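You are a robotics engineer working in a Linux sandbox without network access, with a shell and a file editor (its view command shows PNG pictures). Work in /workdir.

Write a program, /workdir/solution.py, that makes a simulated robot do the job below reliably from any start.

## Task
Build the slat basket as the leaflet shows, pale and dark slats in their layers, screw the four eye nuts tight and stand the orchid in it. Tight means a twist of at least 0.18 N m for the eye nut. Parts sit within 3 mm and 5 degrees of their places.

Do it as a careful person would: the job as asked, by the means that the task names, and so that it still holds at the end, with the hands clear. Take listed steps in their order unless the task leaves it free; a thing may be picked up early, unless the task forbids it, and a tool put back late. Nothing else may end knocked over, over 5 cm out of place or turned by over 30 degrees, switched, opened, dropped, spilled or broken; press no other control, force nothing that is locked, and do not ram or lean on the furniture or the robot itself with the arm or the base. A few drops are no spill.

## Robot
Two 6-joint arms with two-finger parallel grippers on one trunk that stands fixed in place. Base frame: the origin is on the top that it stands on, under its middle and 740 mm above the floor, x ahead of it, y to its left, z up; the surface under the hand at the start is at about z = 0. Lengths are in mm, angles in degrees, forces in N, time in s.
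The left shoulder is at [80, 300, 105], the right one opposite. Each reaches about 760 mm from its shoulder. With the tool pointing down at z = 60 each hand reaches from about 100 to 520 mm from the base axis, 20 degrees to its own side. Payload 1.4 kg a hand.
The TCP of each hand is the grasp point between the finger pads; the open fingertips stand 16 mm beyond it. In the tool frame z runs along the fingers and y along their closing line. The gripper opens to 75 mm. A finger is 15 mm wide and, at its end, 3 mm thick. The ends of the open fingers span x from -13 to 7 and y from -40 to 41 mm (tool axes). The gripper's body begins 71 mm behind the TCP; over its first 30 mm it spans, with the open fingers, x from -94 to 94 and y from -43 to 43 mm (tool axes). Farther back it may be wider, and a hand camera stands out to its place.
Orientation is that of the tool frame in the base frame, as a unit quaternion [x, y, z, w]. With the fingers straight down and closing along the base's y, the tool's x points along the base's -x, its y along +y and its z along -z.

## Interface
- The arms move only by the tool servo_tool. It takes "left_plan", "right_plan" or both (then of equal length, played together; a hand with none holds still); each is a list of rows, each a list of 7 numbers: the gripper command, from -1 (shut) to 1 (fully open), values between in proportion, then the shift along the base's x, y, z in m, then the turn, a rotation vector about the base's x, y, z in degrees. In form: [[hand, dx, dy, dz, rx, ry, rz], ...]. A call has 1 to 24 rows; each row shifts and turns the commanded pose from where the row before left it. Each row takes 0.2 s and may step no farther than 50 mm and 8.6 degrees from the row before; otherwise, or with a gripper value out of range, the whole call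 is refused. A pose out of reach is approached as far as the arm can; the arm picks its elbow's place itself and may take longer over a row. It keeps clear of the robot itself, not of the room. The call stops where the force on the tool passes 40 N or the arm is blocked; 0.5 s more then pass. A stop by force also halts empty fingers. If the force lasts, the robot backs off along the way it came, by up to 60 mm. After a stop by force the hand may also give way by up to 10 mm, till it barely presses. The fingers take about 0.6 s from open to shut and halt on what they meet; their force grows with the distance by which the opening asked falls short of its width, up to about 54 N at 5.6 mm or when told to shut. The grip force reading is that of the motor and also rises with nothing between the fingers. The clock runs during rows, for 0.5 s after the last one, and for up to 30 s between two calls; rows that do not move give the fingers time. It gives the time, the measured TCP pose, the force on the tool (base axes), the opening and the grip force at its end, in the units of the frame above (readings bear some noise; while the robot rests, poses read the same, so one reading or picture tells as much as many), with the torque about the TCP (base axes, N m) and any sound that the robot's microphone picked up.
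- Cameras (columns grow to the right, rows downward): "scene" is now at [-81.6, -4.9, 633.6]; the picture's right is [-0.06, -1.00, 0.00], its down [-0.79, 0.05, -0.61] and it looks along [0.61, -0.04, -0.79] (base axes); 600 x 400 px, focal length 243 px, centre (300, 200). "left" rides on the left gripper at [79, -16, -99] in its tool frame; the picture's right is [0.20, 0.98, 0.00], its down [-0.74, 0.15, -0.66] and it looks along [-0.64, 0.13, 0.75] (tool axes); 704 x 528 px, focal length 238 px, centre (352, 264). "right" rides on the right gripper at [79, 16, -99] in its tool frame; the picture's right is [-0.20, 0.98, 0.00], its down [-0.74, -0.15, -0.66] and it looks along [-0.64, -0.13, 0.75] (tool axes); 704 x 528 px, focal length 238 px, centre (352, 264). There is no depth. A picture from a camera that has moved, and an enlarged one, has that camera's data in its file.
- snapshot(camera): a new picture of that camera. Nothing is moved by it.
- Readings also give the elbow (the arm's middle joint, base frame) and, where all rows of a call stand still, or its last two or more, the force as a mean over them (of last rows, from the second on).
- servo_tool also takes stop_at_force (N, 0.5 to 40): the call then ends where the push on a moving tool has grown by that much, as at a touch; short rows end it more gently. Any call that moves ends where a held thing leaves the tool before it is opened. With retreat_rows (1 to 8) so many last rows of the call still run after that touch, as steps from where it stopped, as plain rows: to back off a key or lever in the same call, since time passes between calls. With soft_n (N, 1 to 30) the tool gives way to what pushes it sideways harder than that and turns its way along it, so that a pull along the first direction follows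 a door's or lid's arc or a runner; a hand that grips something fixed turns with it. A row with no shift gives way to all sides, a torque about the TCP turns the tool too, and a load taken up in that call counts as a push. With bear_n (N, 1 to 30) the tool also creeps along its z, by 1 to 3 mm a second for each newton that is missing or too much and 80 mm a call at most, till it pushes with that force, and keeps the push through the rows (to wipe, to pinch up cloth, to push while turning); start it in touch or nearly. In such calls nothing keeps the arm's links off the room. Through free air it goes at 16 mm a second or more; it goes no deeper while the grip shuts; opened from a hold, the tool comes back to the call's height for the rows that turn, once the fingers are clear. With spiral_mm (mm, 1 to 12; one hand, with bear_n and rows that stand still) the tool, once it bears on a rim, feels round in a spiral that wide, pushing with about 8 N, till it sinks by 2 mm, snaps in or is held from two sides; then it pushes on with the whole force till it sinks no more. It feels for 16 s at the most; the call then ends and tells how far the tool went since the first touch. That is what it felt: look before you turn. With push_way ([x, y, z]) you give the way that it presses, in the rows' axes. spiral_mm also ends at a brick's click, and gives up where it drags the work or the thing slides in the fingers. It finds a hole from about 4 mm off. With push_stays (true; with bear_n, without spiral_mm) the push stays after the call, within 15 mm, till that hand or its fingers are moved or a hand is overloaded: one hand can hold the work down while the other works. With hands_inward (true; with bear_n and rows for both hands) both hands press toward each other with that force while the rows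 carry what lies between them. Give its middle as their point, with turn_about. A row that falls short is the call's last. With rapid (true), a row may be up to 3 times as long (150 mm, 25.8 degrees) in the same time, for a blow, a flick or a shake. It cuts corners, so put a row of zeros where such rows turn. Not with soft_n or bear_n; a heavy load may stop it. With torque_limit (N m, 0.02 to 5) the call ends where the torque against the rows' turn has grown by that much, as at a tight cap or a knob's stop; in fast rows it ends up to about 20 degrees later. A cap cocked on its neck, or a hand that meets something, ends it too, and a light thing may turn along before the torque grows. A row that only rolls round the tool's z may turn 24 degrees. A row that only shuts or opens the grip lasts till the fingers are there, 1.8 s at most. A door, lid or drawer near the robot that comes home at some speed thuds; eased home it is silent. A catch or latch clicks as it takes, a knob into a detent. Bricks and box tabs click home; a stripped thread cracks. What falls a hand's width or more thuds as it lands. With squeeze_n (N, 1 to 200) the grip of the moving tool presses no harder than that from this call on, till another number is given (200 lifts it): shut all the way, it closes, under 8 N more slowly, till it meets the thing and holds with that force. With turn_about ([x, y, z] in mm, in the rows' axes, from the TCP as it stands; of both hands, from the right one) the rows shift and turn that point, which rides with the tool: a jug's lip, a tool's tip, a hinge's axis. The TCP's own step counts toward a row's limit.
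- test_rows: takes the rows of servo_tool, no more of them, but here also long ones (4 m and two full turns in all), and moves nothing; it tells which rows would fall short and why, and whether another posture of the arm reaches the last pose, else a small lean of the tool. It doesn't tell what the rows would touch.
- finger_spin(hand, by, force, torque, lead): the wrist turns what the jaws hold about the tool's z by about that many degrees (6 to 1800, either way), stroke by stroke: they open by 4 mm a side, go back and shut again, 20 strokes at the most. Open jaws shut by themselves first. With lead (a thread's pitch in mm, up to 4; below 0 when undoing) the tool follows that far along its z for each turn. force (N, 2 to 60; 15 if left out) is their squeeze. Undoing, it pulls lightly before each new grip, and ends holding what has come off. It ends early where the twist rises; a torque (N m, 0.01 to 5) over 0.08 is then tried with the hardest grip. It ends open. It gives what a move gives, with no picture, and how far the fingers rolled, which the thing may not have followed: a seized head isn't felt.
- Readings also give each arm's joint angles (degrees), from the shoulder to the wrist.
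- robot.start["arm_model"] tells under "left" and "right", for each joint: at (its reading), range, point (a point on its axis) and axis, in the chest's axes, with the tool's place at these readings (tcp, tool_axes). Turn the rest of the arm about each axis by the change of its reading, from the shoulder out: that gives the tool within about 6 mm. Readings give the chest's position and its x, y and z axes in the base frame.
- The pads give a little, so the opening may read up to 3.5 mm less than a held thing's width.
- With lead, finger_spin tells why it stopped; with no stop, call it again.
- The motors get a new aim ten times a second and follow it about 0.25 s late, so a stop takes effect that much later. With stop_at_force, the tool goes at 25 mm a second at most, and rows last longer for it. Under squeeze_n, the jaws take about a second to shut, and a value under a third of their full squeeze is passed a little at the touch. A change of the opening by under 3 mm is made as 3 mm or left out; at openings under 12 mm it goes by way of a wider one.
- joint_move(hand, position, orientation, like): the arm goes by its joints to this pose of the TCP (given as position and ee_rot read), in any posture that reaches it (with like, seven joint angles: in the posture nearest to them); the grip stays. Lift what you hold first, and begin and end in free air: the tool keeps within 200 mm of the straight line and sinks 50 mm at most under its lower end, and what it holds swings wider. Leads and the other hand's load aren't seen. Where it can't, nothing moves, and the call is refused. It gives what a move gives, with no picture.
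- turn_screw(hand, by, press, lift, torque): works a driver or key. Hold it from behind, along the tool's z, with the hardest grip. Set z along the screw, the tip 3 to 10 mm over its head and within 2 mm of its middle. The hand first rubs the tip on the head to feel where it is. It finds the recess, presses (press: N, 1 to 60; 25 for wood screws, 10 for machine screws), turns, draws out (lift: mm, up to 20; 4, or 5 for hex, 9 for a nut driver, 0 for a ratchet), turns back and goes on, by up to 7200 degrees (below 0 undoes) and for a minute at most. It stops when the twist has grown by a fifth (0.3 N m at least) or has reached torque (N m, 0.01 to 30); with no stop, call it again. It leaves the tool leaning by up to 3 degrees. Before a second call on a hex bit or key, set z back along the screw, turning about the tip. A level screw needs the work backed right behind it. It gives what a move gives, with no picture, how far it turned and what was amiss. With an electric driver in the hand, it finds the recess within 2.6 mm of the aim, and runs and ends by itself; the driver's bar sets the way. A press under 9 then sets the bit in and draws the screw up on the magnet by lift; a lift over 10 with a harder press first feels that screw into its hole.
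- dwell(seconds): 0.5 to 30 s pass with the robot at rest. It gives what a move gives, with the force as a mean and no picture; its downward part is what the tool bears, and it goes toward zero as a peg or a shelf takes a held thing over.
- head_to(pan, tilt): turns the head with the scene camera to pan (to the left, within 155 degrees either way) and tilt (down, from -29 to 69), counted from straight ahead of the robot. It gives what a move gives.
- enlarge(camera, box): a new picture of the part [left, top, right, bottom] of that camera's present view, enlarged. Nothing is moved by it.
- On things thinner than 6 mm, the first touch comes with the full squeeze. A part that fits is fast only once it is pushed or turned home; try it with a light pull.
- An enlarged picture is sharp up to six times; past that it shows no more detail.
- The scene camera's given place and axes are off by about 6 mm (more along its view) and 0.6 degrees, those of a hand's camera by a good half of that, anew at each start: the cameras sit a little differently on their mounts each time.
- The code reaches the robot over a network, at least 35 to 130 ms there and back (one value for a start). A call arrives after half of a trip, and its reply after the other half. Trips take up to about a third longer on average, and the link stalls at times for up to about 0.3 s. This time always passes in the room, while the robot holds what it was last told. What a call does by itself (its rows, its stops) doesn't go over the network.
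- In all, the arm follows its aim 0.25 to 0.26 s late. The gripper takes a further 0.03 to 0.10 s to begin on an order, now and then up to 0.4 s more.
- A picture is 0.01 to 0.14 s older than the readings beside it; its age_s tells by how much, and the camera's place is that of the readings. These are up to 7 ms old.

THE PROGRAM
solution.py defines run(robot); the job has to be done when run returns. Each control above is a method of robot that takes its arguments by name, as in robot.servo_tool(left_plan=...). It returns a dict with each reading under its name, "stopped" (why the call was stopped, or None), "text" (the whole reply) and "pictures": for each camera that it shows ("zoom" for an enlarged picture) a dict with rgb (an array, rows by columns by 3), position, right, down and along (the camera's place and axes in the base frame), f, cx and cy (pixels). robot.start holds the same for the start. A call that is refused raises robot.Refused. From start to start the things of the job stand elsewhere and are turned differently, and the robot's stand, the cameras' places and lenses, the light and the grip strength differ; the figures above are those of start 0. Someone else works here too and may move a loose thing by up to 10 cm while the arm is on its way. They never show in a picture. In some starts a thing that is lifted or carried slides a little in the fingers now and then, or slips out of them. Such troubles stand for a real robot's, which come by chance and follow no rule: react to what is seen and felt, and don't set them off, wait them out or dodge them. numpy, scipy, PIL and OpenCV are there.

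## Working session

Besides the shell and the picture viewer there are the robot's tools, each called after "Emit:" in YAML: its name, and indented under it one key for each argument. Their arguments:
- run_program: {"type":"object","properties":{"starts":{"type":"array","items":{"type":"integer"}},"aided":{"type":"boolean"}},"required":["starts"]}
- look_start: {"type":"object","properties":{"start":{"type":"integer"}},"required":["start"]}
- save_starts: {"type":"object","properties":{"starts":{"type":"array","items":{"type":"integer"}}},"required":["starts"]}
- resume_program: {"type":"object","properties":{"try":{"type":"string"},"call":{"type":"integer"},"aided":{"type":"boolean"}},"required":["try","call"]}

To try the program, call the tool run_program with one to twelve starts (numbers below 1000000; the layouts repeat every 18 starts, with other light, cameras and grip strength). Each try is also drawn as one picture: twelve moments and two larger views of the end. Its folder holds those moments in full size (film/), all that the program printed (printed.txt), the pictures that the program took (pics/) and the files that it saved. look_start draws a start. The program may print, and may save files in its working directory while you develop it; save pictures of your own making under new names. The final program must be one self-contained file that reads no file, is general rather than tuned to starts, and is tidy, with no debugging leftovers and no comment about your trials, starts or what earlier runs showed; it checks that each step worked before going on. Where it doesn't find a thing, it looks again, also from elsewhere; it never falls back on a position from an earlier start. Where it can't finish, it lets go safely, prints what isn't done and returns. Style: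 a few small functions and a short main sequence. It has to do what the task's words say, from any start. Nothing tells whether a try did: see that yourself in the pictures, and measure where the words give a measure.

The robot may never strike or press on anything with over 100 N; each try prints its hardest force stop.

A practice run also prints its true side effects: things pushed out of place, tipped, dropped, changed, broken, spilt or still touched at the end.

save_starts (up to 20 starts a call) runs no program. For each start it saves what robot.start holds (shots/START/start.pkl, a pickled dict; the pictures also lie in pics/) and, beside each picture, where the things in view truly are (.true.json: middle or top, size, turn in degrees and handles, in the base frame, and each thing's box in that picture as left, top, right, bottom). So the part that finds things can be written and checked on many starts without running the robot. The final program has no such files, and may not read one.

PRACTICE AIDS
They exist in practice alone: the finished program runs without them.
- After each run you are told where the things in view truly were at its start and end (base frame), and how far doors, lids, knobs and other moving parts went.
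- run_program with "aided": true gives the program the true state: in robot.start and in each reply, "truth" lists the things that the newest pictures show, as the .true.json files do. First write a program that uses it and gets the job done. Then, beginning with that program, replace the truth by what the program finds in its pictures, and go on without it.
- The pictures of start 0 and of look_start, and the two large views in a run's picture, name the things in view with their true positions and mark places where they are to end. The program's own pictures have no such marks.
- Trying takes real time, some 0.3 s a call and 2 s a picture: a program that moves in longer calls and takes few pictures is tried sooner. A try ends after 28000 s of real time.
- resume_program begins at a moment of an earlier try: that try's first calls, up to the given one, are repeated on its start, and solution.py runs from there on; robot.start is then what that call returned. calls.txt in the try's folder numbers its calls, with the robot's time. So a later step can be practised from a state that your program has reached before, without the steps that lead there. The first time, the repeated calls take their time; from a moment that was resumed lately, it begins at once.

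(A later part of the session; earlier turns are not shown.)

Emit:
run_program:
  starts: [71,83,80,84,55,56,57,58,59,60,68,72]
  aided: true

```text
start 71: the program ran to its end; ended at 2756 s after 1153 calls; force stops 0; side effects: none; picture: runs/037_start71/film.png
truly, at the start (base frame, mm): pale slat middle [502.0, 277.0, 7.0], turned 74.0 degrees; pale slat middle [178.0, 9.0, 7.0], turned -104.0 degrees; pale slat middle [296.0, 93.0, 7.0], turned -55.0 degrees; pale slat middle [242.0, 396.0, 7.0], turned 21.0 degrees; dark slat middle [275.0, -234.0, 7.0], turned -2.0 degrees; dark slat middle [315.0, -303.0, 7.0], turned -15.0 degrees; dark slat middle [264.0, -368.0, 7.0], turned 6.0 degrees; dark slat middle [301.0, -433.0, 7.0], turned -1.0 degrees; pale slat middle [205.0, 205.0, 7.0], turned -10.0 degrees; pale slat middle [340.0, 326.0, 7.0], turned 4.0 degrees; pale slat middle [396.0, 173.0, 7.0], turned -82.0 degrees; pale slat middle [505.0, -1.0, 7.0], turned 102.0 degrees; dark slat middle [217.0, -558.0, 7.0], turned 99.0 degrees; dark slat middle [428.0, -340.0, 7.0], turned -90.0 degrees; basket orchid middle [535.0, -407.0, 72.0], turned -17.0 degrees; eye nut middle [642.0, -406.0, 7.0], turned -126.0 degrees
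truly, at the end (base frame, mm): pale slat middle [378.0, -168.0, 86.0], turned 179.0 degrees; pale slat middle [378.0, -168.0, 30.0], turned 179.0 degrees; pale slat middle [380.0, -43.0, 30.0], turned 179.0 degrees; pale slat middle [316.0, -105.0, 100.0], turned -91.0 degrees; dark slat middle [378.0, -168.0, 114.0], turned -1.0 degrees; dark slat middle [379.0, -44.0, 58.0], turned -1.0 degrees; dark slat middle [378.0, -168.0, 58.0], turned -1.0 degrees; dark slat middle [440.0, -107.0, 72.0], turned 89.0 degrees; pale slat middle [440.0, -106.0, 100.0], turned -90.0 degrees; pale slat middle [316.0, -103.0, 44.0], turned -91.0 degrees; pale slat middle [380.0, -44.0, 86.0], turned 179.0 degrees; pale slat middle [440.0, -106.0, 44.0], turned 89.0 degrees; dark slat middle [316.0, -105.0, 72.0], turned -91.0 degrees; dark slat middle [379.0, -43.0, 114.0], turned 179.0 degrees; basket orchid middle [535.0, -407.0, 72.0], turned -17.0 degrees; eye nut middle [642.0, -406.0, 7.0], turned -126.0 degrees
Trouble: the right arm was stopped: injected drop
Trouble: the right arm was stopped: injected drop
Trouble: the right arm was stopped: injected drop
Trouble: the right arm was stopped: its way is out of reach
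Trouble: the right arm was stopped: its way is out of reach
Trouble: the right arm was stopped: its way is out of reach
Trouble: the right arm was stopped: its way is out of reach
Trouble: the right arm was stopped: its way is out of reach
Gave up, as the right arm was stopped: its way is out of reach. Not done: screw on eye nut 2; screw on eye nut 3; screw on eye nut 4; stand the orchid in the basket

start 83: the program ran to its end; ended at 1856 s after 862 calls; force stops 0; side effects: none; picture: runs/037_start83/film.png
truly, at the start (base frame, mm): pale slat middle [315.0, 57.0, 7.0], turned -8.0 degrees; pale slat middle [339.0, 102.0, 7.0], turned 0.0 degrees; pale slat middle [312.0, 159.0, 7.0], turned 1.0 degrees; pale slat middle [245.0, 204.0, 7.0], turned -5.0 degrees; dark slat middle [171.0, -156.0, 7.0], turned 28.0 degrees; dark slat middle [318.0, -287.0, 7.0], turned 12.0 degrees; dark slat middle [382.0, -360.0, 7.0], turned -180.0 degrees; dark slat middle [297.0, -433.0, 7.0], turned 9.0 degrees; pale slat middle [451.0, 333.0, 7.0], turned -84.0 degrees; pale slat middle [281.0, 399.0, 7.0], turned -94.0 degrees; pale slat middle [449.0, 101.0, 7.0], turned -87.0 degrees; pale slat middle [517.0, 134.0, 7.0], turned -90.0 degrees; dark slat middle [258.0, -541.0, 7.0], turned 171.0 degrees; dark slat middle [505.0, -538.0, 7.0], turned 174.0 degrees; basket orchid middle [461.0, -460.0, 72.0], turned -80.0 degrees; eye nut middle [503.0, -31.0, 7.0], turned -21.0 degrees
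truly, at the end (base frame, mm): pale slat middle [380.0, -167.0, 30.0], turned 0.0 degrees; pale slat middle [380.0, -43.0, 30.0], turned 0.0 degrees; pale slat middle [379.0, -167.0, 86.0], turned 0.0 degrees; pale slat middle [317.0, -103.0, 44.0], turned -90.0 degrees; dark slat middle [380.0, -167.0, 114.0], turned 0.0 degrees; dark slat middle [380.0, -167.0, 58.0], turned 0.0 degrees; dark slat middle [317.0, -105.0, 72.0], turned -90.0 degrees; dark slat middle [440.0, -106.0, 72.0], turned 90.0 degrees; pale slat middle [318.0, -105.0, 100.0], turned -90.0 degrees; pale slat middle [378.0, -44.0, 86.0], turned 180.0 degrees; pale slat middle [441.0, -105.0, 44.0], turned -91.0 degrees; pale slat middle [441.0, -105.0, 100.0], turned -90.0 degrees; dark slat middle [380.0, -43.0, 58.0], turned 180.0 degrees; dark slat middle [505.0, -538.0, 7.0], turned 174.0 degrees; basket orchid middle [461.0, -460.0, 72.0], turned -80.0 degrees; eye nut middle [310.0, -478.0, 7.0], turned -138.0 degrees
Trouble: the left arm was stopped: injected drop
Trouble: no dark slat was found
Trouble: no dark slat was found
Trouble: no dark slat was found
Trouble: no dark slat was found
Trouble: no dark slat was found
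Trouble: no dark slat was found
Gave up, as no dark slat was found. Not done: lay slat 14; screw on eye nut 1; screw on eye nut 2; screw on eye nut 3; screw on eye nut 4; stand the orchid in the basket

start 80: the program ran to its end; ended at 2898 s after 1399 calls; force stops 0; side effects: none; picture: runs/037_start80/film.png
truly, at the start (base frame, mm): pale slat middle [333.0, 34.0, 7.0], turned 0.0 degrees; pale slat middle [331.0, 116.0, 7.0], turned -148.0 degrees; pale slat middle [319.0, 212.0, 7.0], turned -175.0 degrees; dark slat middle [270.0, -317.0, 7.0], turned 6.0 degrees; dark slat middle [316.0, -253.0, 7.0], turned -3.0 degrees; dark slat middle [411.0, -573.0, 7.0], turned -53.0 degrees; pale slat middle [328.0, 286.0, 7.0], turned -2.0 degrees; pale slat middle [420.0, 427.0, 7.0], turned 111.0 degrees; pale slat middle [446.0, 143.0, 7.0], turned -89.0 degrees; pale slat middle [491.0, 159.0, 7.0], turned -98.0 degrees; dark slat middle [253.0, -406.0, 7.0], turned -1.0 degrees; dark slat middle [447.0, -319.0, 7.0], turned -104.0 degrees; basket orchid middle [216.0, -581.0, 72.0], turned -155.0 degrees; eye nut middle [514.0, -96.0, 7.0], turned 178.0 degrees; stock orchid middle [672.0, 277.0, 118.0], turned 25.0 degrees; stock orchid middle [659.0, 441.0, 118.0], turned -70.0 degrees
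truly, at the end (base frame, mm): pale slat middle [377.0, -167.0, 30.0], turned -1.0 degrees; pale slat middle [380.0, -43.0, 30.0], turned -1.0 degrees; pale slat middle [440.0, -106.0, 44.0], turned -91.0 degrees; pale slat middle [316.0, -103.0, 44.0], turned 89.0 degrees; dark slat middle [377.0, -168.0, 114.0], turned 179.0 degrees; dark slat middle [316.0, -104.0, 72.0], turned 89.0 degrees; dark slat middle [380.0, -44.0, 58.0], turned -1.0 degrees; dark slat middle [380.0, -43.0, 114.0], turned -1.0 degrees; pale slat middle [317.0, -104.0, 100.0], turned -91.0 degrees; pale slat middle [440.0, -105.0, 100.0], turned 89.0 degrees; pale slat middle [377.0, -168.0, 86.0], turned 179.0 degrees; pale slat middle [380.0, -43.0, 86.0], turned -1.0 degrees; dark slat middle [377.0, -168.0, 58.0], turned -1.0 degrees; dark slat middle [439.0, -107.0, 72.0], turned -91.0 degrees; basket orchid middle [379.0, -108.0, 108.0], turned -89.0 degrees; eye nut middle [317.0, -42.0, 140.0], turned -148.0 degrees
Trouble: the right arm was stopped: injected drop
Trouble: the right arm was stopped: stopped in row 10 (right hand): the force on the tool changed by as much as was asked; the commanded pose now lies on the row's line, as far along as the tool got
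Trouble: the right arm was stopped: injected drop
Trouble: the right arm was stopped: injected drop

start 84: the program ran to its end; ended at 3825 s after 1838 calls; force stops 0; side effects: none; picture: runs/037_start84/film.png
truly, at the start (base frame, mm): pale slat middle [337.0, 155.0, 7.0], turned 170.0 degrees; pale slat middle [323.0, 105.0, 7.0], turned 1.0 degrees; pale slat middle [410.0, 374.0, 7.0], turned 155.0 degrees; pale slat middle [323.0, 205.0, 7.0], turned -1.0 degrees; dark slat middle [250.0, -250.0, 7.0], turned 16.0 degrees; dark slat middle [266.0, -315.0, 7.0], turned 3.0 degrees; dark slat middle [283.0, -367.0, 7.0], turned 2.0 degrees; dark slat middle [315.0, -409.0, 7.0], turned -2.0 degrees; pale slat middle [425.0, 264.0, 7.0], turned -8.0 degrees; pale slat middle [192.0, 298.0, 7.0], turned 49.0 degrees; pale slat middle [465.0, 135.0, 7.0], turned -93.0 degrees; pale slat middle [215.0, 34.0, 7.0], turned 18.0 degrees; dark slat middle [327.0, -550.0, 7.0], turned 92.0 degrees; dark slat middle [440.0, -357.0, 7.0], turned -80.0 degrees; basket orchid middle [656.0, -400.0, 72.0], turned -66.0 degrees; eye nut middle [191.0, -161.0, 7.0], turned 20.0 degrees
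truly, at the end (base frame, mm): pale slat middle [440.0, -106.0, 44.0], turned 89.0 degrees; pale slat middle [379.0, -43.0, 30.0], turned 0.0 degrees; pale slat middle [439.0, -104.0, 100.0], turned 89.0 degrees; pale slat middle [316.0, -103.0, 44.0], turned -91.0 degrees; dark slat middle [440.0, -105.0, 72.0], turned 89.0 degrees; dark slat middle [377.0, -42.0, 114.0], turned 0.0 degrees; dark slat middle [377.0, -167.0, 58.0], turned -1.0 degrees; dark slat middle [377.0, -43.0, 58.0], turned -1.0 degrees; pale slat middle [379.0, -42.0, 86.0], turned -1.0 degrees; pale slat middle [316.0, -104.0, 100.0], turned -91.0 degrees; pale slat middle [376.0, -166.0, 86.0], turned 180.0 degrees; pale slat middle [378.0, -167.0, 30.0], turned -1.0 degrees; dark slat middle [316.0, -104.0, 72.0], turned -91.0 degrees; dark slat middle [376.0, -167.0, 114.0], turned -1.0 degrees; basket orchid middle [376.0, -108.0, 108.0], turned 90.0 degrees; eye nut middle [439.0, -167.0, 140.0], turned 109.0 degrees
Trouble: the right arm was stopped: injected drop
Trouble: the right arm was stopped: injected drop
Trouble: the left arm was stopped: stopped in row 8 (left hand): the held thing left the tool; the commanded pose is now the measured one
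Trouble: the right arm was stopped: stopped in row 24 (right hand): the held thing left the tool; the commanded pose is now the measured one
Trouble: the right arm was stopped: injected drop
Trouble: the right arm was stopped: stopped in row 8 (right hand): the held thing left the tool; the commanded pose is now the measured one
Trouble: the right arm was stopped: injected drop

start 55: the program ran to its end; ended at 2014 s after 942 calls; force stops 0; side effects: sb nut is still touched; picture: runs/037_start55/film.png
truly, at the start (base frame, mm): pale slat middle [531.0, 204.0, 7.0], turned -87.0 degrees; pale slat middle [310.0, 37.0, 7.0], turned -10.0 degrees; pale slat middle [218.0, 139.0, 7.0], turned -5.0 degrees; pale slat middle [290.0, 91.0, 7.0], turned 1.0 degrees; dark slat middle [249.0, -279.0, 7.0], turned -22.0 degrees; dark slat middle [517.0, -356.0, 7.0], turned 94.0 degrees; dark slat middle [308.0, -351.0, 7.0], turned -2.0 degrees; dark slat middle [235.0, -408.0, 7.0], turned -168.0 degrees; pale slat middle [327.0, 272.0, 7.0], turned 2.0 degrees; pale slat middle [480.0, 312.0, 7.0], turned -83.0 degrees; pale slat middle [470.0, 117.0, 7.0], turned -84.0 degrees; pale slat middle [389.0, 398.0, 7.0], turned -63.0 degrees; dark slat middle [339.0, -464.0, 7.0], turned 3.0 degrees; dark slat middle [316.0, -566.0, 7.0], turned 144.0 degrees; basket orchid middle [450.0, -543.0, 72.0], turned -100.0 degrees; eye nut middle [383.0, -231.0, 7.0], turned -87.0 degrees
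truly, at the end (base frame, mm): pale slat middle [317.0, -105.0, 100.0], turned -91.0 degrees; pale slat middle [377.0, -168.0, 30.0], turned -1.0 degrees; pale slat middle [440.0, -107.0, 44.0], turned 89.0 degrees; pale slat middle [379.0, -44.0, 30.0], turned -1.0 degrees; dark slat middle [377.0, -168.0, 58.0], turned -1.0 degrees; dark slat middle [378.0, -44.0, 114.0], turned 179.0 degrees; dark slat middle [440.0, -107.0, 72.0], turned 89.0 degrees; dark slat middle [378.0, -43.0, 58.0], turned 179.0 degrees; pale slat middle [377.0, -167.0, 86.0], turned 180.0 degrees; pale slat middle [380.0, -43.0, 86.0], turned 0.0 degrees; pale slat middle [316.0, -104.0, 44.0], turned -91.0 degrees; pale slat middle [440.0, -107.0, 100.0], turned -91.0 degrees; dark slat middle [316.0, -105.0, 72.0], turned 89.0 degrees; dark slat middle [377.0, -167.0, 114.0], turned 179.0 degrees; basket orchid middle [450.0, -543.0, 72.0], turned -100.0 degrees; eye nut middle [386.0, -310.0, 19.0], turned 166.0 degrees
Trouble: the right arm was stopped: injected drop
Trouble: the right arm was stopped: injected drop
Trouble: the right arm was stopped: injected drop
Trouble: the right arm is held up
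Trouble: the right arm is held up
Trouble: the right arm is held up
Trouble: the right arm is held up
Trouble: the right arm is held up
Trouble: the right arm is held up
Gave up, as the right arm is held up. Not done: screw on eye nut 2; screw on eye nut 3; screw on eye nut 4; stand the orchid in the basket
The arms are not parked, as the right arm is held up

start 56: the program ran to its end; ended at 2670 s after 1194 calls; force stops 0; side effects: none; picture: runs/037_start56/film.png
truly, at the start (base frame, mm): pale slat middle [311.0, -17.0, 7.0], turned 0.0 degrees; pale slat middle [282.0, 68.0, 7.0], turned 2.0 degrees; pale slat middle [307.0, 105.0, 7.0], turned 0.0 degrees; pale slat middle [307.0, 359.0, 7.0], turned 40.0 degrees; dark slat middle [266.0, -298.0, 7.0], turned -9.0 degrees; dark slat middle [310.0, -368.0, 7.0], turned 3.0 degrees; dark slat middle [348.0, -418.0, 7.0], turned 3.0 degrees; dark slat middle [343.0, -468.0, 7.0], turned 1.0 degrees; pale slat middle [267.0, 193.0, 7.0], turned -13.0 degrees; pale slat middle [239.0, 261.0, 7.0], turned -3.0 degrees; pale slat middle [421.0, 97.0, 7.0], turned -92.0 degrees; pale slat middle [473.0, 99.0, 7.0], turned -98.0 degrees; dark slat middle [295.0, -511.0, 7.0], turned -3.0 degrees; dark slat middle [594.0, -549.0, 7.0], turned 93.0 degrees; basket orchid middle [492.0, -514.0, 72.0], turned -10.0 degrees; eye nut middle [247.0, -139.0, 7.0], turned -81.0 degrees
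truly, at the end (base frame, mm): pale slat middle [378.0, -217.0, 30.0], turned 0.0 degrees; pale slat middle [380.0, -94.0, 30.0], turned 0.0 degrees; pale slat middle [316.0, -156.0, 44.0], turned 90.0 degrees; pale slat middle [379.0, -92.0, 86.0], turned 0.0 degrees; dark slat middle [378.0, -218.0, 58.0], turned 0.0 degrees; dark slat middle [379.0, -94.0, 58.0], turned 0.0 degrees; dark slat middle [317.0, -156.0, 72.0], turned 90.0 degrees; dark slat middle [343.0, -468.0, 7.0], turned 1.0 degrees; pale slat middle [378.0, -218.0, 86.0], turned 180.0 degrees; pale slat middle [440.0, -155.0, 103.0], turned -90.0 degrees; pale slat middle [390.0, -145.0, 88.0], turned -159.0 degrees; pale slat middle [440.0, -155.0, 44.0], turned -91.0 degrees; dark slat middle [441.0, -156.0, 72.0], turned 90.0 degrees; dark slat middle [594.0, -549.0, 7.0], turned 93.0 degrees; basket orchid middle [492.0, -514.0, 72.0], turned -10.0 degrees; eye nut middle [247.0, -139.0, 7.0], turned -81.0 degrees
Trouble: the right arm was stopped: its way is out of reach
Trouble: the right arm was stopped: its way is out of reach
Trouble: the right arm was stopped: its way is out of reach
Trouble: the right arm was stopped: its way is out of reach
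Trouble: the right arm was stopped: injected drop
Trouble: the right arm was stopped: its way is out of reach
Trouble: the right arm was stopped: its way is out of reach
Trouble: no pale slat can be gripped
Trouble: no pale slat can be gripped
Trouble: no pale slat can be gripped
Trouble: the right arm was stopped: its way is out of reach
Trouble: no pale slat can be gripped
Trouble: no pale slat can be gripped
Gave up, as no pale slat can be gripped. Not done: lay slat 12; lay slat 13; lay slat 14; screw on eye nut 1; screw on eye nut 2; screw on eye nut 3; screw on eye nut 4; stand the orchid in the basket

start 57: the program ran to its end; ended at 4271 s after 1951 calls; force stops 0; side effects: none; picture: runs/037_start57/film.png
truly, at the start (base frame, mm): pale slat middle [244.0, -59.0, 7.0], turned 13.0 degrees; pale slat middle [228.0, 3.0, 7.0], turned -179.0 degrees; pale slat middle [316.0, 40.0, 7.0], turned 0.0 degrees; pale slat middle [308.0, 83.0, 7.0], turned -4.0 degrees; dark slat middle [283.0, -359.0, 7.0], turned 5.0 degrees; dark slat middle [309.0, -413.0, 7.0], turned 4.0 degrees; dark slat middle [307.0, -464.0, 7.0], turned 7.0 degrees; dark slat middle [303.0, -514.0, 7.0], turned -3.0 degrees; pale slat middle [193.0, 145.0, 7.0], turned -5.0 degrees; pale slat middle [256.0, 265.0, 7.0], turned 176.0 degrees; pale slat middle [438.0, 64.0, 7.0], turned 94.0 degrees; pale slat middle [519.0, -30.0, 7.0], turned -91.0 degrees; dark slat middle [270.0, -646.0, 7.0], turned -32.0 degrees; dark slat middle [437.0, -404.0, 7.0], turned 103.0 degrees; basket orchid middle [472.0, -681.0, 72.0], turned -26.0 degrees; eye nut middle [539.0, -579.0, 7.0], turned 139.0 degrees
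truly, at the end (base frame, mm): pale slat middle [377.0, -267.0, 30.0], turned -1.0 degrees; pale slat middle [379.0, -144.0, 30.0], turned 179.0 degrees; pale slat middle [376.0, -267.0, 86.0], turned 0.0 degrees; pale slat middle [378.0, -144.0, 86.0], turned -1.0 degrees; dark slat middle [376.0, -268.0, 58.0], turned -1.0 degrees; dark slat middle [378.0, -142.0, 58.0], turned -1.0 degrees; dark slat middle [315.0, -205.0, 72.0], turned 89.0 degrees; pale slat middle [439.0, -206.0, 100.0], turned 89.0 degrees; pale slat middle [317.0, -205.0, 44.0], turned 89.0 degrees; pale slat middle [316.0, -205.0, 100.0], turned -91.0 degrees; dark slat middle [376.0, -268.0, 114.0], turned -1.0 degrees; dark slat middle [378.0, -144.0, 114.0], turned 179.0 degrees; basket orchid middle [294.0, -455.0, 26.0], turned 126.0 degrees; eye nut middle [317.0, -142.0, 140.0], turned 21.0 degrees; eye nut middle [315.0, -266.0, 140.0], turned 10.0 degrees; blue nozzle middle [258.0, 520.0, 14.0], turned -90.0 degrees
Trouble: the right arm was stopped: injected drop
Trouble: the right arm was stopped: its way is out of reach
Trouble: a slat stuck on its way down the rods
Trouble: the left arm is held up
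Trouble: the right arm was stopped: injected drop
Trouble: the right arm was stopped: injected drop
Trouble: the right arm is held up
Trouble: the right arm is held up
Trouble: the right arm was stopped: injected drop
Trouble: no clear way was found for the right arm
Trouble: no clear way was found for the right arm
Trouble: no clear way was found for the right arm
Gave up, as no clear way was found for the right arm. Not done: stand the orchid in the basket

start 58: the program ran to its end; ended at 2843 s after 1358 calls; force stops 0; side effects: none; picture: runs/037_start58/film.png
truly, at the start (base frame, mm): pale slat middle [287.0, -42.0, 7.0], turned 0.0 degrees; pale slat middle [208.0, 16.0, 7.0], turned 5.0 degrees; pale slat middle [444.0, 165.0, 7.0], turned 101.0 degrees; pale slat middle [299.0, 98.0, 7.0], turned -3.0 degrees; dark slat middle [282.0, -328.0, 7.0], turned -9.0 degrees; dark slat middle [271.0, -394.0, 7.0], turned -5.0 degrees; dark slat middle [301.0, -444.0, 7.0], turned 2.0 degrees; dark slat middle [260.0, -506.0, 7.0], turned 1.0 degrees; pale slat middle [323.0, 184.0, 7.0], turned -16.0 degrees; pale slat middle [118.0, 137.0, 7.0], turned -21.0 degrees; pale slat middle [353.0, -87.0, 7.0], turned -1.0 degrees; pale slat middle [508.0, 66.0, 7.0], turned -83.0 degrees; dark slat middle [206.0, -655.0, 7.0], turned -64.0 degrees; dark slat middle [424.0, -494.0, 7.0], turned 100.0 degrees; basket orchid middle [566.0, -604.0, 72.0], turned -79.0 degrees; eye nut middle [406.0, -678.0, 7.0], turned -16.0 degrees
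truly, at the end (base frame, mm): pale slat middle [377.0, -267.0, 30.0], turned -1.0 degrees; pale slat middle [441.0, -206.0, 44.0], turned 89.0 degrees; pale slat middle [317.0, -205.0, 100.0], turned 89.0 degrees; pale slat middle [316.0, -205.0, 44.0], turned 89.0 degrees; dark slat middle [317.0, -205.0, 72.0], turned 89.0 degrees; dark slat middle [377.0, -268.0, 58.0], turned -1.0 degrees; dark slat middle [379.0, -143.0, 58.0], turned -1.0 degrees; dark slat middle [440.0, -206.0, 72.0], turned 89.0 degrees; pale slat middle [380.0, -144.0, 86.0], turned 179.0 degrees; pale slat middle [377.0, -268.0, 86.0], turned 179.0 degrees; pale slat middle [380.0, -143.0, 30.0], turned -1.0 degrees; pale slat middle [440.0, -206.0, 100.0], turned -91.0 degrees; dark slat middle [378.0, -268.0, 114.0], turned -1.0 degrees; dark slat middle [380.0, -144.0, 114.0], turned 179.0 degrees; basket orchid middle [381.0, -203.0, 108.0], turned 89.0 degrees; eye nut middle [441.0, -144.0, 140.0], turned 73.0 degrees
Trouble: the right arm was stopped: injected drop
Trouble: the right arm was stopped: injected drop
Trouble: the right arm was stopped: injected drop
Trouble: the right arm was stopped: injected drop

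start 59: the program ran to its end; ended at 3124 s after 1322 calls; force stops 0; side effects: sb floor tipped; picture: runs/037_start59/film.png
truly, at the start (base frame, mm): pale slat middle [171.0, -27.0, 7.0], turned -164.0 degrees; pale slat middle [225.0, 110.0, 7.0], turned 6.0 degrees; pale slat middle [300.0, 164.0, 7.0], turned 1.0 degrees; pale slat middle [323.0, 205.0, 7.0], turned -1.0 degrees; dark slat middle [198.0, -226.0, 7.0], turned 0.0 degrees; dark slat middle [207.0, -304.0, 7.0], turned 13.0 degrees; dark slat middle [328.0, -363.0, 7.0], turned -4.0 degrees; dark slat middle [278.0, -539.0, 7.0], turned -154.0 degrees; pale slat middle [155.0, 230.0, 7.0], turned 102.0 degrees; pale slat middle [420.0, 355.0, 7.0], turned 56.0 degrees; pale slat middle [435.0, 85.0, 7.0], turned 85.0 degrees; pale slat middle [499.0, 170.0, 7.0], turned 96.0 degrees; dark slat middle [234.0, -428.0, 7.0], turned 16.0 degrees; dark slat middle [477.0, -405.0, 7.0], turned 2.0 degrees; basket orchid middle [473.0, -479.0, 72.0], turned -14.0 degrees; eye nut middle [360.0, -416.0, 7.0], turned -9.0 degrees
truly, at the end (base frame, mm): pale slat middle [495.0, -578.0, 17.0], turned 162.0 degrees; pale slat middle [496.0, -581.0, 141.0], turned -18.0 degrees; pale slat middle [549.0, -612.0, 80.0], turned -108.0 degrees; pale slat middle [475.0, -642.0, 16.0], turned 156.0 degrees; dark slat middle [539.0, -642.0, 80.0], turned -111.0 degrees; dark slat middle [368.0, -173.0, 32.0], turned -9.0 degrees; dark slat middle [486.0, -609.0, 140.0], turned -19.0 degrees; dark slat middle [485.0, -607.0, 16.0], turned 160.0 degrees; pale slat middle [344.0, -104.0, 16.0], turned 103.0 degrees; pale slat middle [586.0, -639.0, 7.0], turned 95.0 degrees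; pale slat middle [431.0, -573.0, 80.0], turned -108.0 degrees; pale slat middle [396.0, -106.0, 18.0], turned 94.0 degrees; dark slat middle [422.0, -601.0, 80.0], turned -108.0 degrees; dark slat middle [599.0, -584.0, 7.0], turned 95.0 degrees; basket orchid middle [635.0, -604.0, 72.0], turned 16.0 degrees; eye nut middle [623.0, -474.0, 7.0], turned -76.0 degrees
Trouble: the right arm was stopped: injected drop
Trouble: the right arm was stopped: its way is out of reach
Trouble: the right arm was stopped: its way is out of reach
Trouble: the right arm was stopped: its way is out of reach
Trouble: the right arm was stopped: its way is out of reach
Trouble: the right arm was stopped: its way is out of reach
Trouble: the right arm is held up
Trouble: the left arm is held up
Trouble: a slat stuck on its way down the rods
Trouble: the left arm was stopped: its way is out of reach
Trouble: the right arm is held up
Trouble: no dark slat was found
Trouble: no dark slat was found
Trouble: no dark slat was found
Trouble: no dark slat was found
Trouble: no dark slat was found
Trouble: no dark slat was found
Gave up, as no dark slat was found. Not done: lay slat 14; screw on eye nut 1; screw on eye nut 2; screw on eye nut 3; screw on eye nut 4; stand the orchid in the basket

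start 60: the program ran to its end; ended at 2811 s after 1217 calls; force stops 0; side effects: none; picture: runs/037_start60/film.png
truly, at the start (base frame, mm): pale slat middle [191.0, -164.0, 7.0], turned 70.0 degrees; pale slat middle [258.0, 35.0, 7.0], turned -165.0 degrees; pale slat middle [318.0, 120.0, 7.0], turned 18.0 degrees; pale slat middle [327.0, 199.0, 7.0], turned 6.0 degrees; dark slat middle [296.0, -275.0, 7.0], turned -3.0 degrees; dark slat middle [323.0, -317.0, 7.0], turned 0.0 degrees; dark slat middle [247.0, -371.0, 7.0], turned -7.0 degrees; dark slat middle [321.0, -469.0, 7.0], turned -155.0 degrees; pale slat middle [465.0, 303.0, 7.0], turned -145.0 degrees; pale slat middle [256.0, 386.0, 7.0], turned -101.0 degrees; pale slat middle [447.0, 101.0, 7.0], turned -84.0 degrees; pale slat middle [494.0, 127.0, 7.0], turned -88.0 degrees; dark slat middle [360.0, -557.0, 7.0], turned -7.0 degrees; dark slat middle [449.0, -361.0, 7.0], turned -88.0 degrees; basket orchid middle [558.0, -535.0, 72.0], turned -43.0 degrees; eye nut middle [378.0, -623.0, 7.0], turned -91.0 degrees
truly, at the end (base frame, mm): pale slat middle [442.0, -107.0, 44.0], turned 90.0 degrees; pale slat middle [380.0, -168.0, 30.0], turned -180.0 degrees; pale slat middle [379.0, -45.0, 30.0], turned 0.0 degrees; pale slat middle [379.0, -167.0, 92.0], turned 1.0 degrees; dark slat middle [379.0, -168.0, 58.0], turned 0.0 degrees; dark slat middle [379.0, -44.0, 58.0], turned 0.0 degrees; dark slat middle [317.0, -106.0, 77.0], turned 89.0 degrees; dark slat middle [441.0, -106.0, 72.0], turned -90.0 degrees; pale slat middle [470.0, 305.0, 7.0], turned -147.0 degrees; pale slat middle [441.0, -105.0, 100.0], turned 90.0 degrees; pale slat middle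 [318.0, -105.0, 44.0], turned -90.0 degrees; pale slat middle [378.0, -43.0, 86.0], turned 0.0 degrees; dark slat middle [344.0, -146.0, 72.0], turned 74.0 degrees; dark slat middle [442.0, -360.0, 7.0], turned -84.0 degrees; basket orchid middle [558.0, -535.0, 72.0], turned -43.0 degrees; eye nut middle [378.0, -623.0, 7.0], turned -91.0 degrees
Trouble: the right arm was stopped: injected drop
Trouble: the right arm was stopped: injected drop
Trouble: a slat stuck on its way down the rods
Trouble: a slat stuck on its way down the rods
Trouble: a slat stuck on its way down the rods
Trouble: a slat stuck on its way down the rods
Trouble: a slat stuck on its way down the rods
Trouble: a slat stuck on its way down the rods
Trouble: a slat stuck on its way down the rods
Trouble: a slat stuck on its way down the rods
Trouble: a slat stuck on its way down the rods
Gave up, as a slat stuck on its way down the rods. Not done: lay slat 12; lay slat 13; lay slat 14; screw on eye nut 1; screw on eye nut 2; screw on eye nut 3; screw on eye nut 4; stand the orchid in the basket

start 68: the program ran to its end; ended at 4765 s after 2119 calls; force stops 1, the hardest at 40 N; side effects: none; picture: runs/037_start68/film.png
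truly, at the start (base frame, mm): pale slat middle [276.0, 43.0, 7.0], turned 18.0 degrees; pale slat middle [327.0, 112.0, 7.0], turned -2.0 degrees; pale slat middle [322.0, 160.0, 7.0], turned -4.0 degrees; pale slat middle [241.0, 231.0, 7.0], turned -166.0 degrees; dark slat middle [320.0, -239.0, 7.0], turned 7.0 degrees; dark slat middle [236.0, -295.0, 7.0], turned 10.0 degrees; dark slat middle [336.0, -357.0, 7.0], turned -1.0 degrees; dark slat middle [225.0, -409.0, 7.0], turned 12.0 degrees; pale slat middle [479.0, 349.0, 7.0], turned -54.0 degrees; pale slat middle [259.0, 323.0, 7.0], turned -2.0 degrees; pale slat middle [451.0, 135.0, 7.0], turned -92.0 degrees; pale slat middle [507.0, 142.0, 7.0], turned 79.0 degrees; dark slat middle [281.0, -533.0, 7.0], turned -120.0 degrees; dark slat middle [460.0, -332.0, 7.0], turned -76.0 degrees; basket orchid middle [548.0, -388.0, 72.0], turned -168.0 degrees; eye nut middle [482.0, 24.0, 7.0], turned -134.0 degrees
truly, at the end (base frame, mm): pale slat middle [377.0, -168.0, 30.0], turned -1.0 degrees; pale slat middle [380.0, -44.0, 30.0], turned -1.0 degrees; pale slat middle [440.0, -106.0, 44.0], turned 89.0 degrees; pale slat middle [376.0, -167.0, 86.0], turned -1.0 degrees; dark slat middle [316.0, -104.0, 72.0], turned 89.0 degrees; dark slat middle [379.0, -43.0, 114.0], turned -1.0 degrees; dark slat middle [380.0, -43.0, 58.0], turned -1.0 degrees; pale slat middle [380.0, -42.0, 86.0], turned -1.0 degrees; pale slat middle [440.0, -107.0, 100.0], turned -92.0 degrees; pale slat middle [316.0, -103.0, 44.0], turned -91.0 degrees; pale slat middle [316.0, -103.0, 100.0], turned 89.0 degrees; dark slat middle [440.0, -105.0, 72.0], turned 89.0 degrees; dark slat middle [377.0, -167.0,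 114.0], turned -1.0 degrees; basket orchid middle [378.0, -109.0, 108.0], turned -92.0 degrees; eye nut middle [439.0, -168.0, 140.0], turned 99.0 degrees; eye nut middle [317.0, -42.0, 140.0], turned -152.0 degrees
Trouble: the right arm was stopped: injected drop
Trouble: the right arm was stopped: stopped in row 10 (right hand): the force on the tool changed by as much as was asked; the commanded pose now lies on the row's line, as far along as the tool got
Trouble: the right arm was stopped: stopped in row 10 (right hand): the force on the tool changed by as much as was asked; the commanded pose now lies on the row's line, as far along as the tool got
Trouble: the right arm was stopped: stopped in row 10 (right hand): the force on the tool changed by as much as was asked; the commanded pose now lies on the row's line, as far along as the tool got
Trouble: the right arm was stopped: stopped in row 10 (right hand): the force on the tool changed by as much as was asked; the commanded pose now lies on the row's line, as far along as the tool got
Trouble: the right arm was stopped: injected drop
Trouble: the right arm was stopped: injected drop
Trouble: the right arm is held up
Trouble: the right arm was stopped: injected drop

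start 72: the program ran to its end; ended at 1725 s after 776 calls; force stops 0; side effects: none; picture: runs/037_start72/film.png
truly, at the start (base frame, mm): pale slat middle [278.0, 14.0, 7.0], turned 4.0 degrees; pale slat middle [362.0, 109.0, 7.0], turned -6.0 degrees; pale slat middle [331.0, 155.0, 7.0], turned 2.0 degrees; pale slat middle [302.0, 203.0, 7.0], turned 179.0 degrees; dark slat middle [182.0, -151.0, 7.0], turned -82.0 degrees; dark slat middle [311.0, -293.0, 7.0], turned -9.0 degrees; dark slat middle [298.0, -364.0, 7.0], turned -5.0 degrees; dark slat middle [266.0, -424.0, 7.0], turned -5.0 degrees; pale slat middle [270.0, 254.0, 7.0], turned 10.0 degrees; pale slat middle [363.0, 314.0, 7.0], turned -3.0 degrees; pale slat middle [426.0, 399.0, 7.0], turned 1.0 degrees; pale slat middle [511.0, 158.0, 7.0], turned -101.0 degrees; dark slat middle [262.0, -506.0, 7.0], turned 178.0 degrees; dark slat middle [472.0, -551.0, 7.0], turned 10.0 degrees; basket orchid middle [612.0, -359.0, 72.0], turned -1.0 degrees; eye nut middle [539.0, -442.0, 7.0], turned 162.0 degrees
truly, at the end (base frame, mm): pale slat middle [441.0, -105.0, 44.0], turned -90.0 degrees; pale slat middle [379.0, -167.0, 30.0], turned -1.0 degrees; pale slat middle [331.0, 155.0, 7.0], turned 2.0 degrees; pale slat middle [380.0, -42.0, 30.0], turned 180.0 degrees; dark slat middle [378.0, -166.0, 58.0], turned 180.0 degrees; dark slat middle [312.0, -292.0, 7.0], turned -9.0 degrees; dark slat middle [301.0, -363.0, 7.0], turned -5.0 degrees; dark slat middle [379.0, -43.0, 58.0], turned 0.0 degrees; pale slat middle [318.0, -104.0, 44.0], turned -90.0 degrees; pale slat middle [363.0, 314.0, 7.0], turned -3.0 degrees; pale slat middle [426.0, 399.0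, 7.0], turned 1.0 degrees; pale slat middle [511.0, 158.0, 7.0], turned -101.0 degrees; dark slat middle [262.0, -506.0, 7.0], turned 178.0 degrees; dark slat middle [472.0, -551.0, 7.0], turned 10.0 degrees; basket orchid middle [612.0, -359.0, 72.0], turned -1.0 degrees; eye nut middle [539.0, -442.0, 7.0], turned 162.0 degrees
Trouble: the right arm was stopped: injected drop
Trouble: a slat stuck on its way down the rods
Trouble: a slat stuck on its way down the rods
Trouble: a slat stuck on its way down the rods
Trouble: a slat stuck on its way down the rods
Trouble: a slat stuck on its way down the rods
Gave up, as a slat stuck on its way down the rods. Not done: lay slat 6; lay slat 7; lay slat 8; lay slat 9; lay slat 10; lay slat 11; lay slat 12; lay slat 13; lay slat 14; screw on eye nut 1; screw on eye nut 2; screw on eye nut 3; screw on eye nut 4; stand the orchid in the basket
```

```bash
cd /workdir/dev; for s in 71 83 55 56 57 59 60 72 80 84 58 68; do echo "== $s"; grep -hE "INJECT drop|stop (left|right)|TROUBLE" /workdir/runs/037_start$s/say.txt | grep -v "torque" | grep -v "TROUBLE the .* arm was stopped" | sed 's/ Traceback.*//; s/hand out of reach, approached as far as the arm can//; s/(1 is at the shoulder)//; s/ [0-9]*s [0-9]*r//' | cut -c1-150 | awk '{k=$0; sub(/^\[[0-9]*\]/,"",k); if(k!=p) print; p=k}' | head -12; done
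```

```text
== 71
[447] INJECT drop pale slat [287.0, -26.8, 181.3] 0.0 None
[447] stop right injected drop
[571] INJECT drop eye nut [386.6, -317.0, 107.2] 0.0 None
[571] stop right injected drop
[823] INJECT drop eye nut [212.5, -41.0, 149.0] 0.0 None
[823] stop right injected drop
[892] stop right ["right : row 16 (row 16: the arm would meet the robot's body; short by 8.0 mm and 1.0 degrees)"]
[960] stop right ["right : row 7 (row 7: the arm would meet the robot's body; short by 9.0 mm and 1.0 degrees)"]
[1020] stop right ["right : row 9 (row 9: the arm would meet the robot's body; short by 8.0 mm and 1.0 degrees)"]
[1087] stop right ["right : row 22 (row 22: the arm would meet the robot's body; short by 7.0 mm and 2.0 degrees)"]
[1150] stop right ["right : row 1 (row 1: the arm would meet the robot's body; short by 6.0 mm and 0.0 degrees)"]
== 83
[435] INJECT drop pale slat [316.0, 32.6, 170.8] 0.0 None
[435] stop left injected drop
[573] TROUBLE no dark slat was found
== 55
[150] INJECT drop eye nut [370.8, -200.6, 187.1] 0.0 None
[150] stop right injected drop
[223] INJECT drop eye nut [384.5, -233.6, 88.1] 0.0 None
[223] stop right injected drop
[465] INJECT drop dark slat [382.4, -280.6, 140.1] 0.0 None
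[465] stop right injected drop
[909] TROUBLE the right arm is held up
== 56
[118] stop right ['right : row 5 (row 5: joint 4 at its end ; short by 11.0 mm and 2.0 degrees)']
[510] stop right ['right : row 18 (row 18: joint 4 at its end ; short by 9.0 mm and 1.0 degrees)']
[547] stop right ['right : row 6 (row 6: joint 4 at its end ; short by 10.0 mm and 3.0 degrees)']
[548] stop right ['right : row 4 (row 4: joint 4 at its end ; short by 12.0 mm and 3.0 degrees)']
[689] INJECT drop pale slat [373.9, -171.2, 178.1] 0.0 None
[689] stop right injected drop
[729] stop right ['right : row 6 (row 6: joint 4 at its end ; short by 11.0 mm and 2.0 degrees)']
[730] stop right ['right : row 2 (row 2: joint 4 at its end ; short by 11.0 mm and 2.0 degrees)']
[917] TROUBLE no pale slat can be gripped
[1077] stop right ['right : row 6 (row 6: joint 4 at its end ; short by 11.0 mm and 2.0 degrees)']
[1135] TROUBLE no pale slat can be gripped
== 57
[222] INJECT drop pale slat [315.0, -125.5, 172.2] 0.0 None
[222] stop right injected drop
[336] stop right ['right : row 2 (row 2: joint 4 at its end ; short by 4.0 mm and 1.0 degrees)']
[337] stop right ['right : row 2 (row 2: joint 4 at its end ; short by 6.0 mm and 0.0 degrees)']
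[426] TROUBLE a slat stuck on its way down the rods
[589] TROUBLE the left arm is held up
[1006] INJECT drop upright [326.3, -310.1, 213.1] 0.0 None
[1006] stop right injected drop
[1079] INJECT drop eye nut [333.0, -494.7, 79.1] 0.0 None
[1079] stop right injected drop
[1634] TROUBLE the right arm is held up
[1715] INJECT drop fallen [324.9, -429.0, 84.8] 0.0 None
== 59
[238] INJECT drop dark slat [378.5, -170.6, 166.6] 0.0 None
[238] stop right injected drop
[334] stop right ["right : row 4 (row 4: the arm would meet the robot's body; short by 4.0 mm and 0.0 degrees)"]
[335] stop right ["right : row 7 (row 7: the arm would meet the robot's body; short by 5.0 mm and 0.0 degrees)"]
[337] stop right ["right : row 1 (row 1: the arm would meet the robot's body; short by 11.0 mm and 1.0 degrees)"]
[338] stop right ["right : row 2 (row 2: the arm would meet the robot's body; short by 4.0 mm and 0.0 degrees)"]
[402] stop right ["right : row 4 (row 4: the arm would meet the robot's body; short by 4.0 mm and 0.0 degrees)"]
[403] stop right ["right : row 8 (row 8: the arm would meet the robot's body; short by 3.0 mm and 0.0 degrees)"]
[463] stop right ["right : row 10 (row 10: the arm would meet the robot's body; short by 5.0 mm and 1.0 degrees)"]
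[526] stop right ["right : row 16 (row 16: the arm would meet the robot's body; short by 3.0 mm and 0.0 degrees)"]
[681] TROUBLE the right arm is held up
[757] TROUBLE the left arm is held up
== 60
[151] INJECT drop eye nut [434.1, -407.3, 109.6] 0.0 None
[151] stop right injected drop
[328] INJECT drop dark slat [318.5, -131.9, 191.4] 0.0 None
[328] stop right injected drop
[433] TROUBLE a slat stuck on its way down the rods
== 72
[293] INJECT drop dark slat [378.4, -33.2, 167.6] 0.0 None
[293] stop right injected drop
[387] TROUBLE a slat stuck on its way down the rods
== 80
[193] INJECT drop pale slat [295.4, -40.4, 181.6] 0.0 None
[193] stop right injected drop
[425] stop right stopped in row 10 (right hand): the force on the tool changed by as much as was asked; the commanded pose now lies on the row's line,
[662] INJECT drop upright [313.0, -202.4, 189.2] 0.0 None
[662] stop right injected drop
[893] INJECT drop eye nut [308.7, -465.8, 33.2] 27.3 None
[893] stop right injected drop
== 84
[168] INJECT drop pale slat [264.3, -50.5, 172.2] 0.0 None
[168] stop right injected drop
[694] INJECT drop eye nut [246.7, -218.7, 113.0] 0.0 None
[694] stop right injected drop
[920] stop left stopped in row 8 (left hand): the held thing left the tool; the commanded pose is now the measured one
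[951] stop right stopped in row 24 (right hand): the held thing left the tool; the commanded pose is now the measured one
[1059] INJECT drop upright [322.2, -359.0, 190.9] 0.0 None
[1059] stop right injected drop
[1130] stop right stopped in row 8 (right hand): the held thing left the tool; the commanded pose is now the measured one
[1777] INJECT drop orchid [358.9, -311.0, 79.2] 50.2 None
[1777] stop right injected drop
== 58
[373] INJECT drop dark slat [262.3, -105.4, 172.6] 0.0 None
[373] stop right injected drop
[600] INJECT drop eye nut [302.1, -442.9, 59.2] 0.0 None
[600] stop right injected drop
[774] INJECT drop eye nut [251.3, -526.9, 70.5] 0.0 None
[774] stop right injected drop
[1324] INJECT drop orchid [346.1, -403.1, 92.6] 21.1 None
[1324] stop right injected drop
== 68
[324] INJECT drop dark slat [303.7, -203.5, 173.8] 0.0 None
[324] stop right injected drop
[417] stop right stopped in row 10 (right hand): the force on the tool changed by as much as was asked; the commanded pose now lies on the row's line,
[598] stop right stopped in row 1 (right hand): the force on the tool passed its limit at 40 N (the readings are from after the stop); the commanded p
[632] stop right stopped in row 10 (right hand): the force on the tool changed by as much as was asked; the commanded pose now lies on the row's line,
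[1155] INJECT drop eye nut [325.0, -439.0, 65.1] 0.0 None
[1155] stop right injected drop
[1401] INJECT drop upright [314.0, -282.5, 203.6] 0.0 None
[1401] stop right injected drop
[1471] TROUBLE the right arm is held up
[2032] INJECT drop fallen [318.9, -408.7, 87.4] 0.0 None
[2032] stop right injected drop
```

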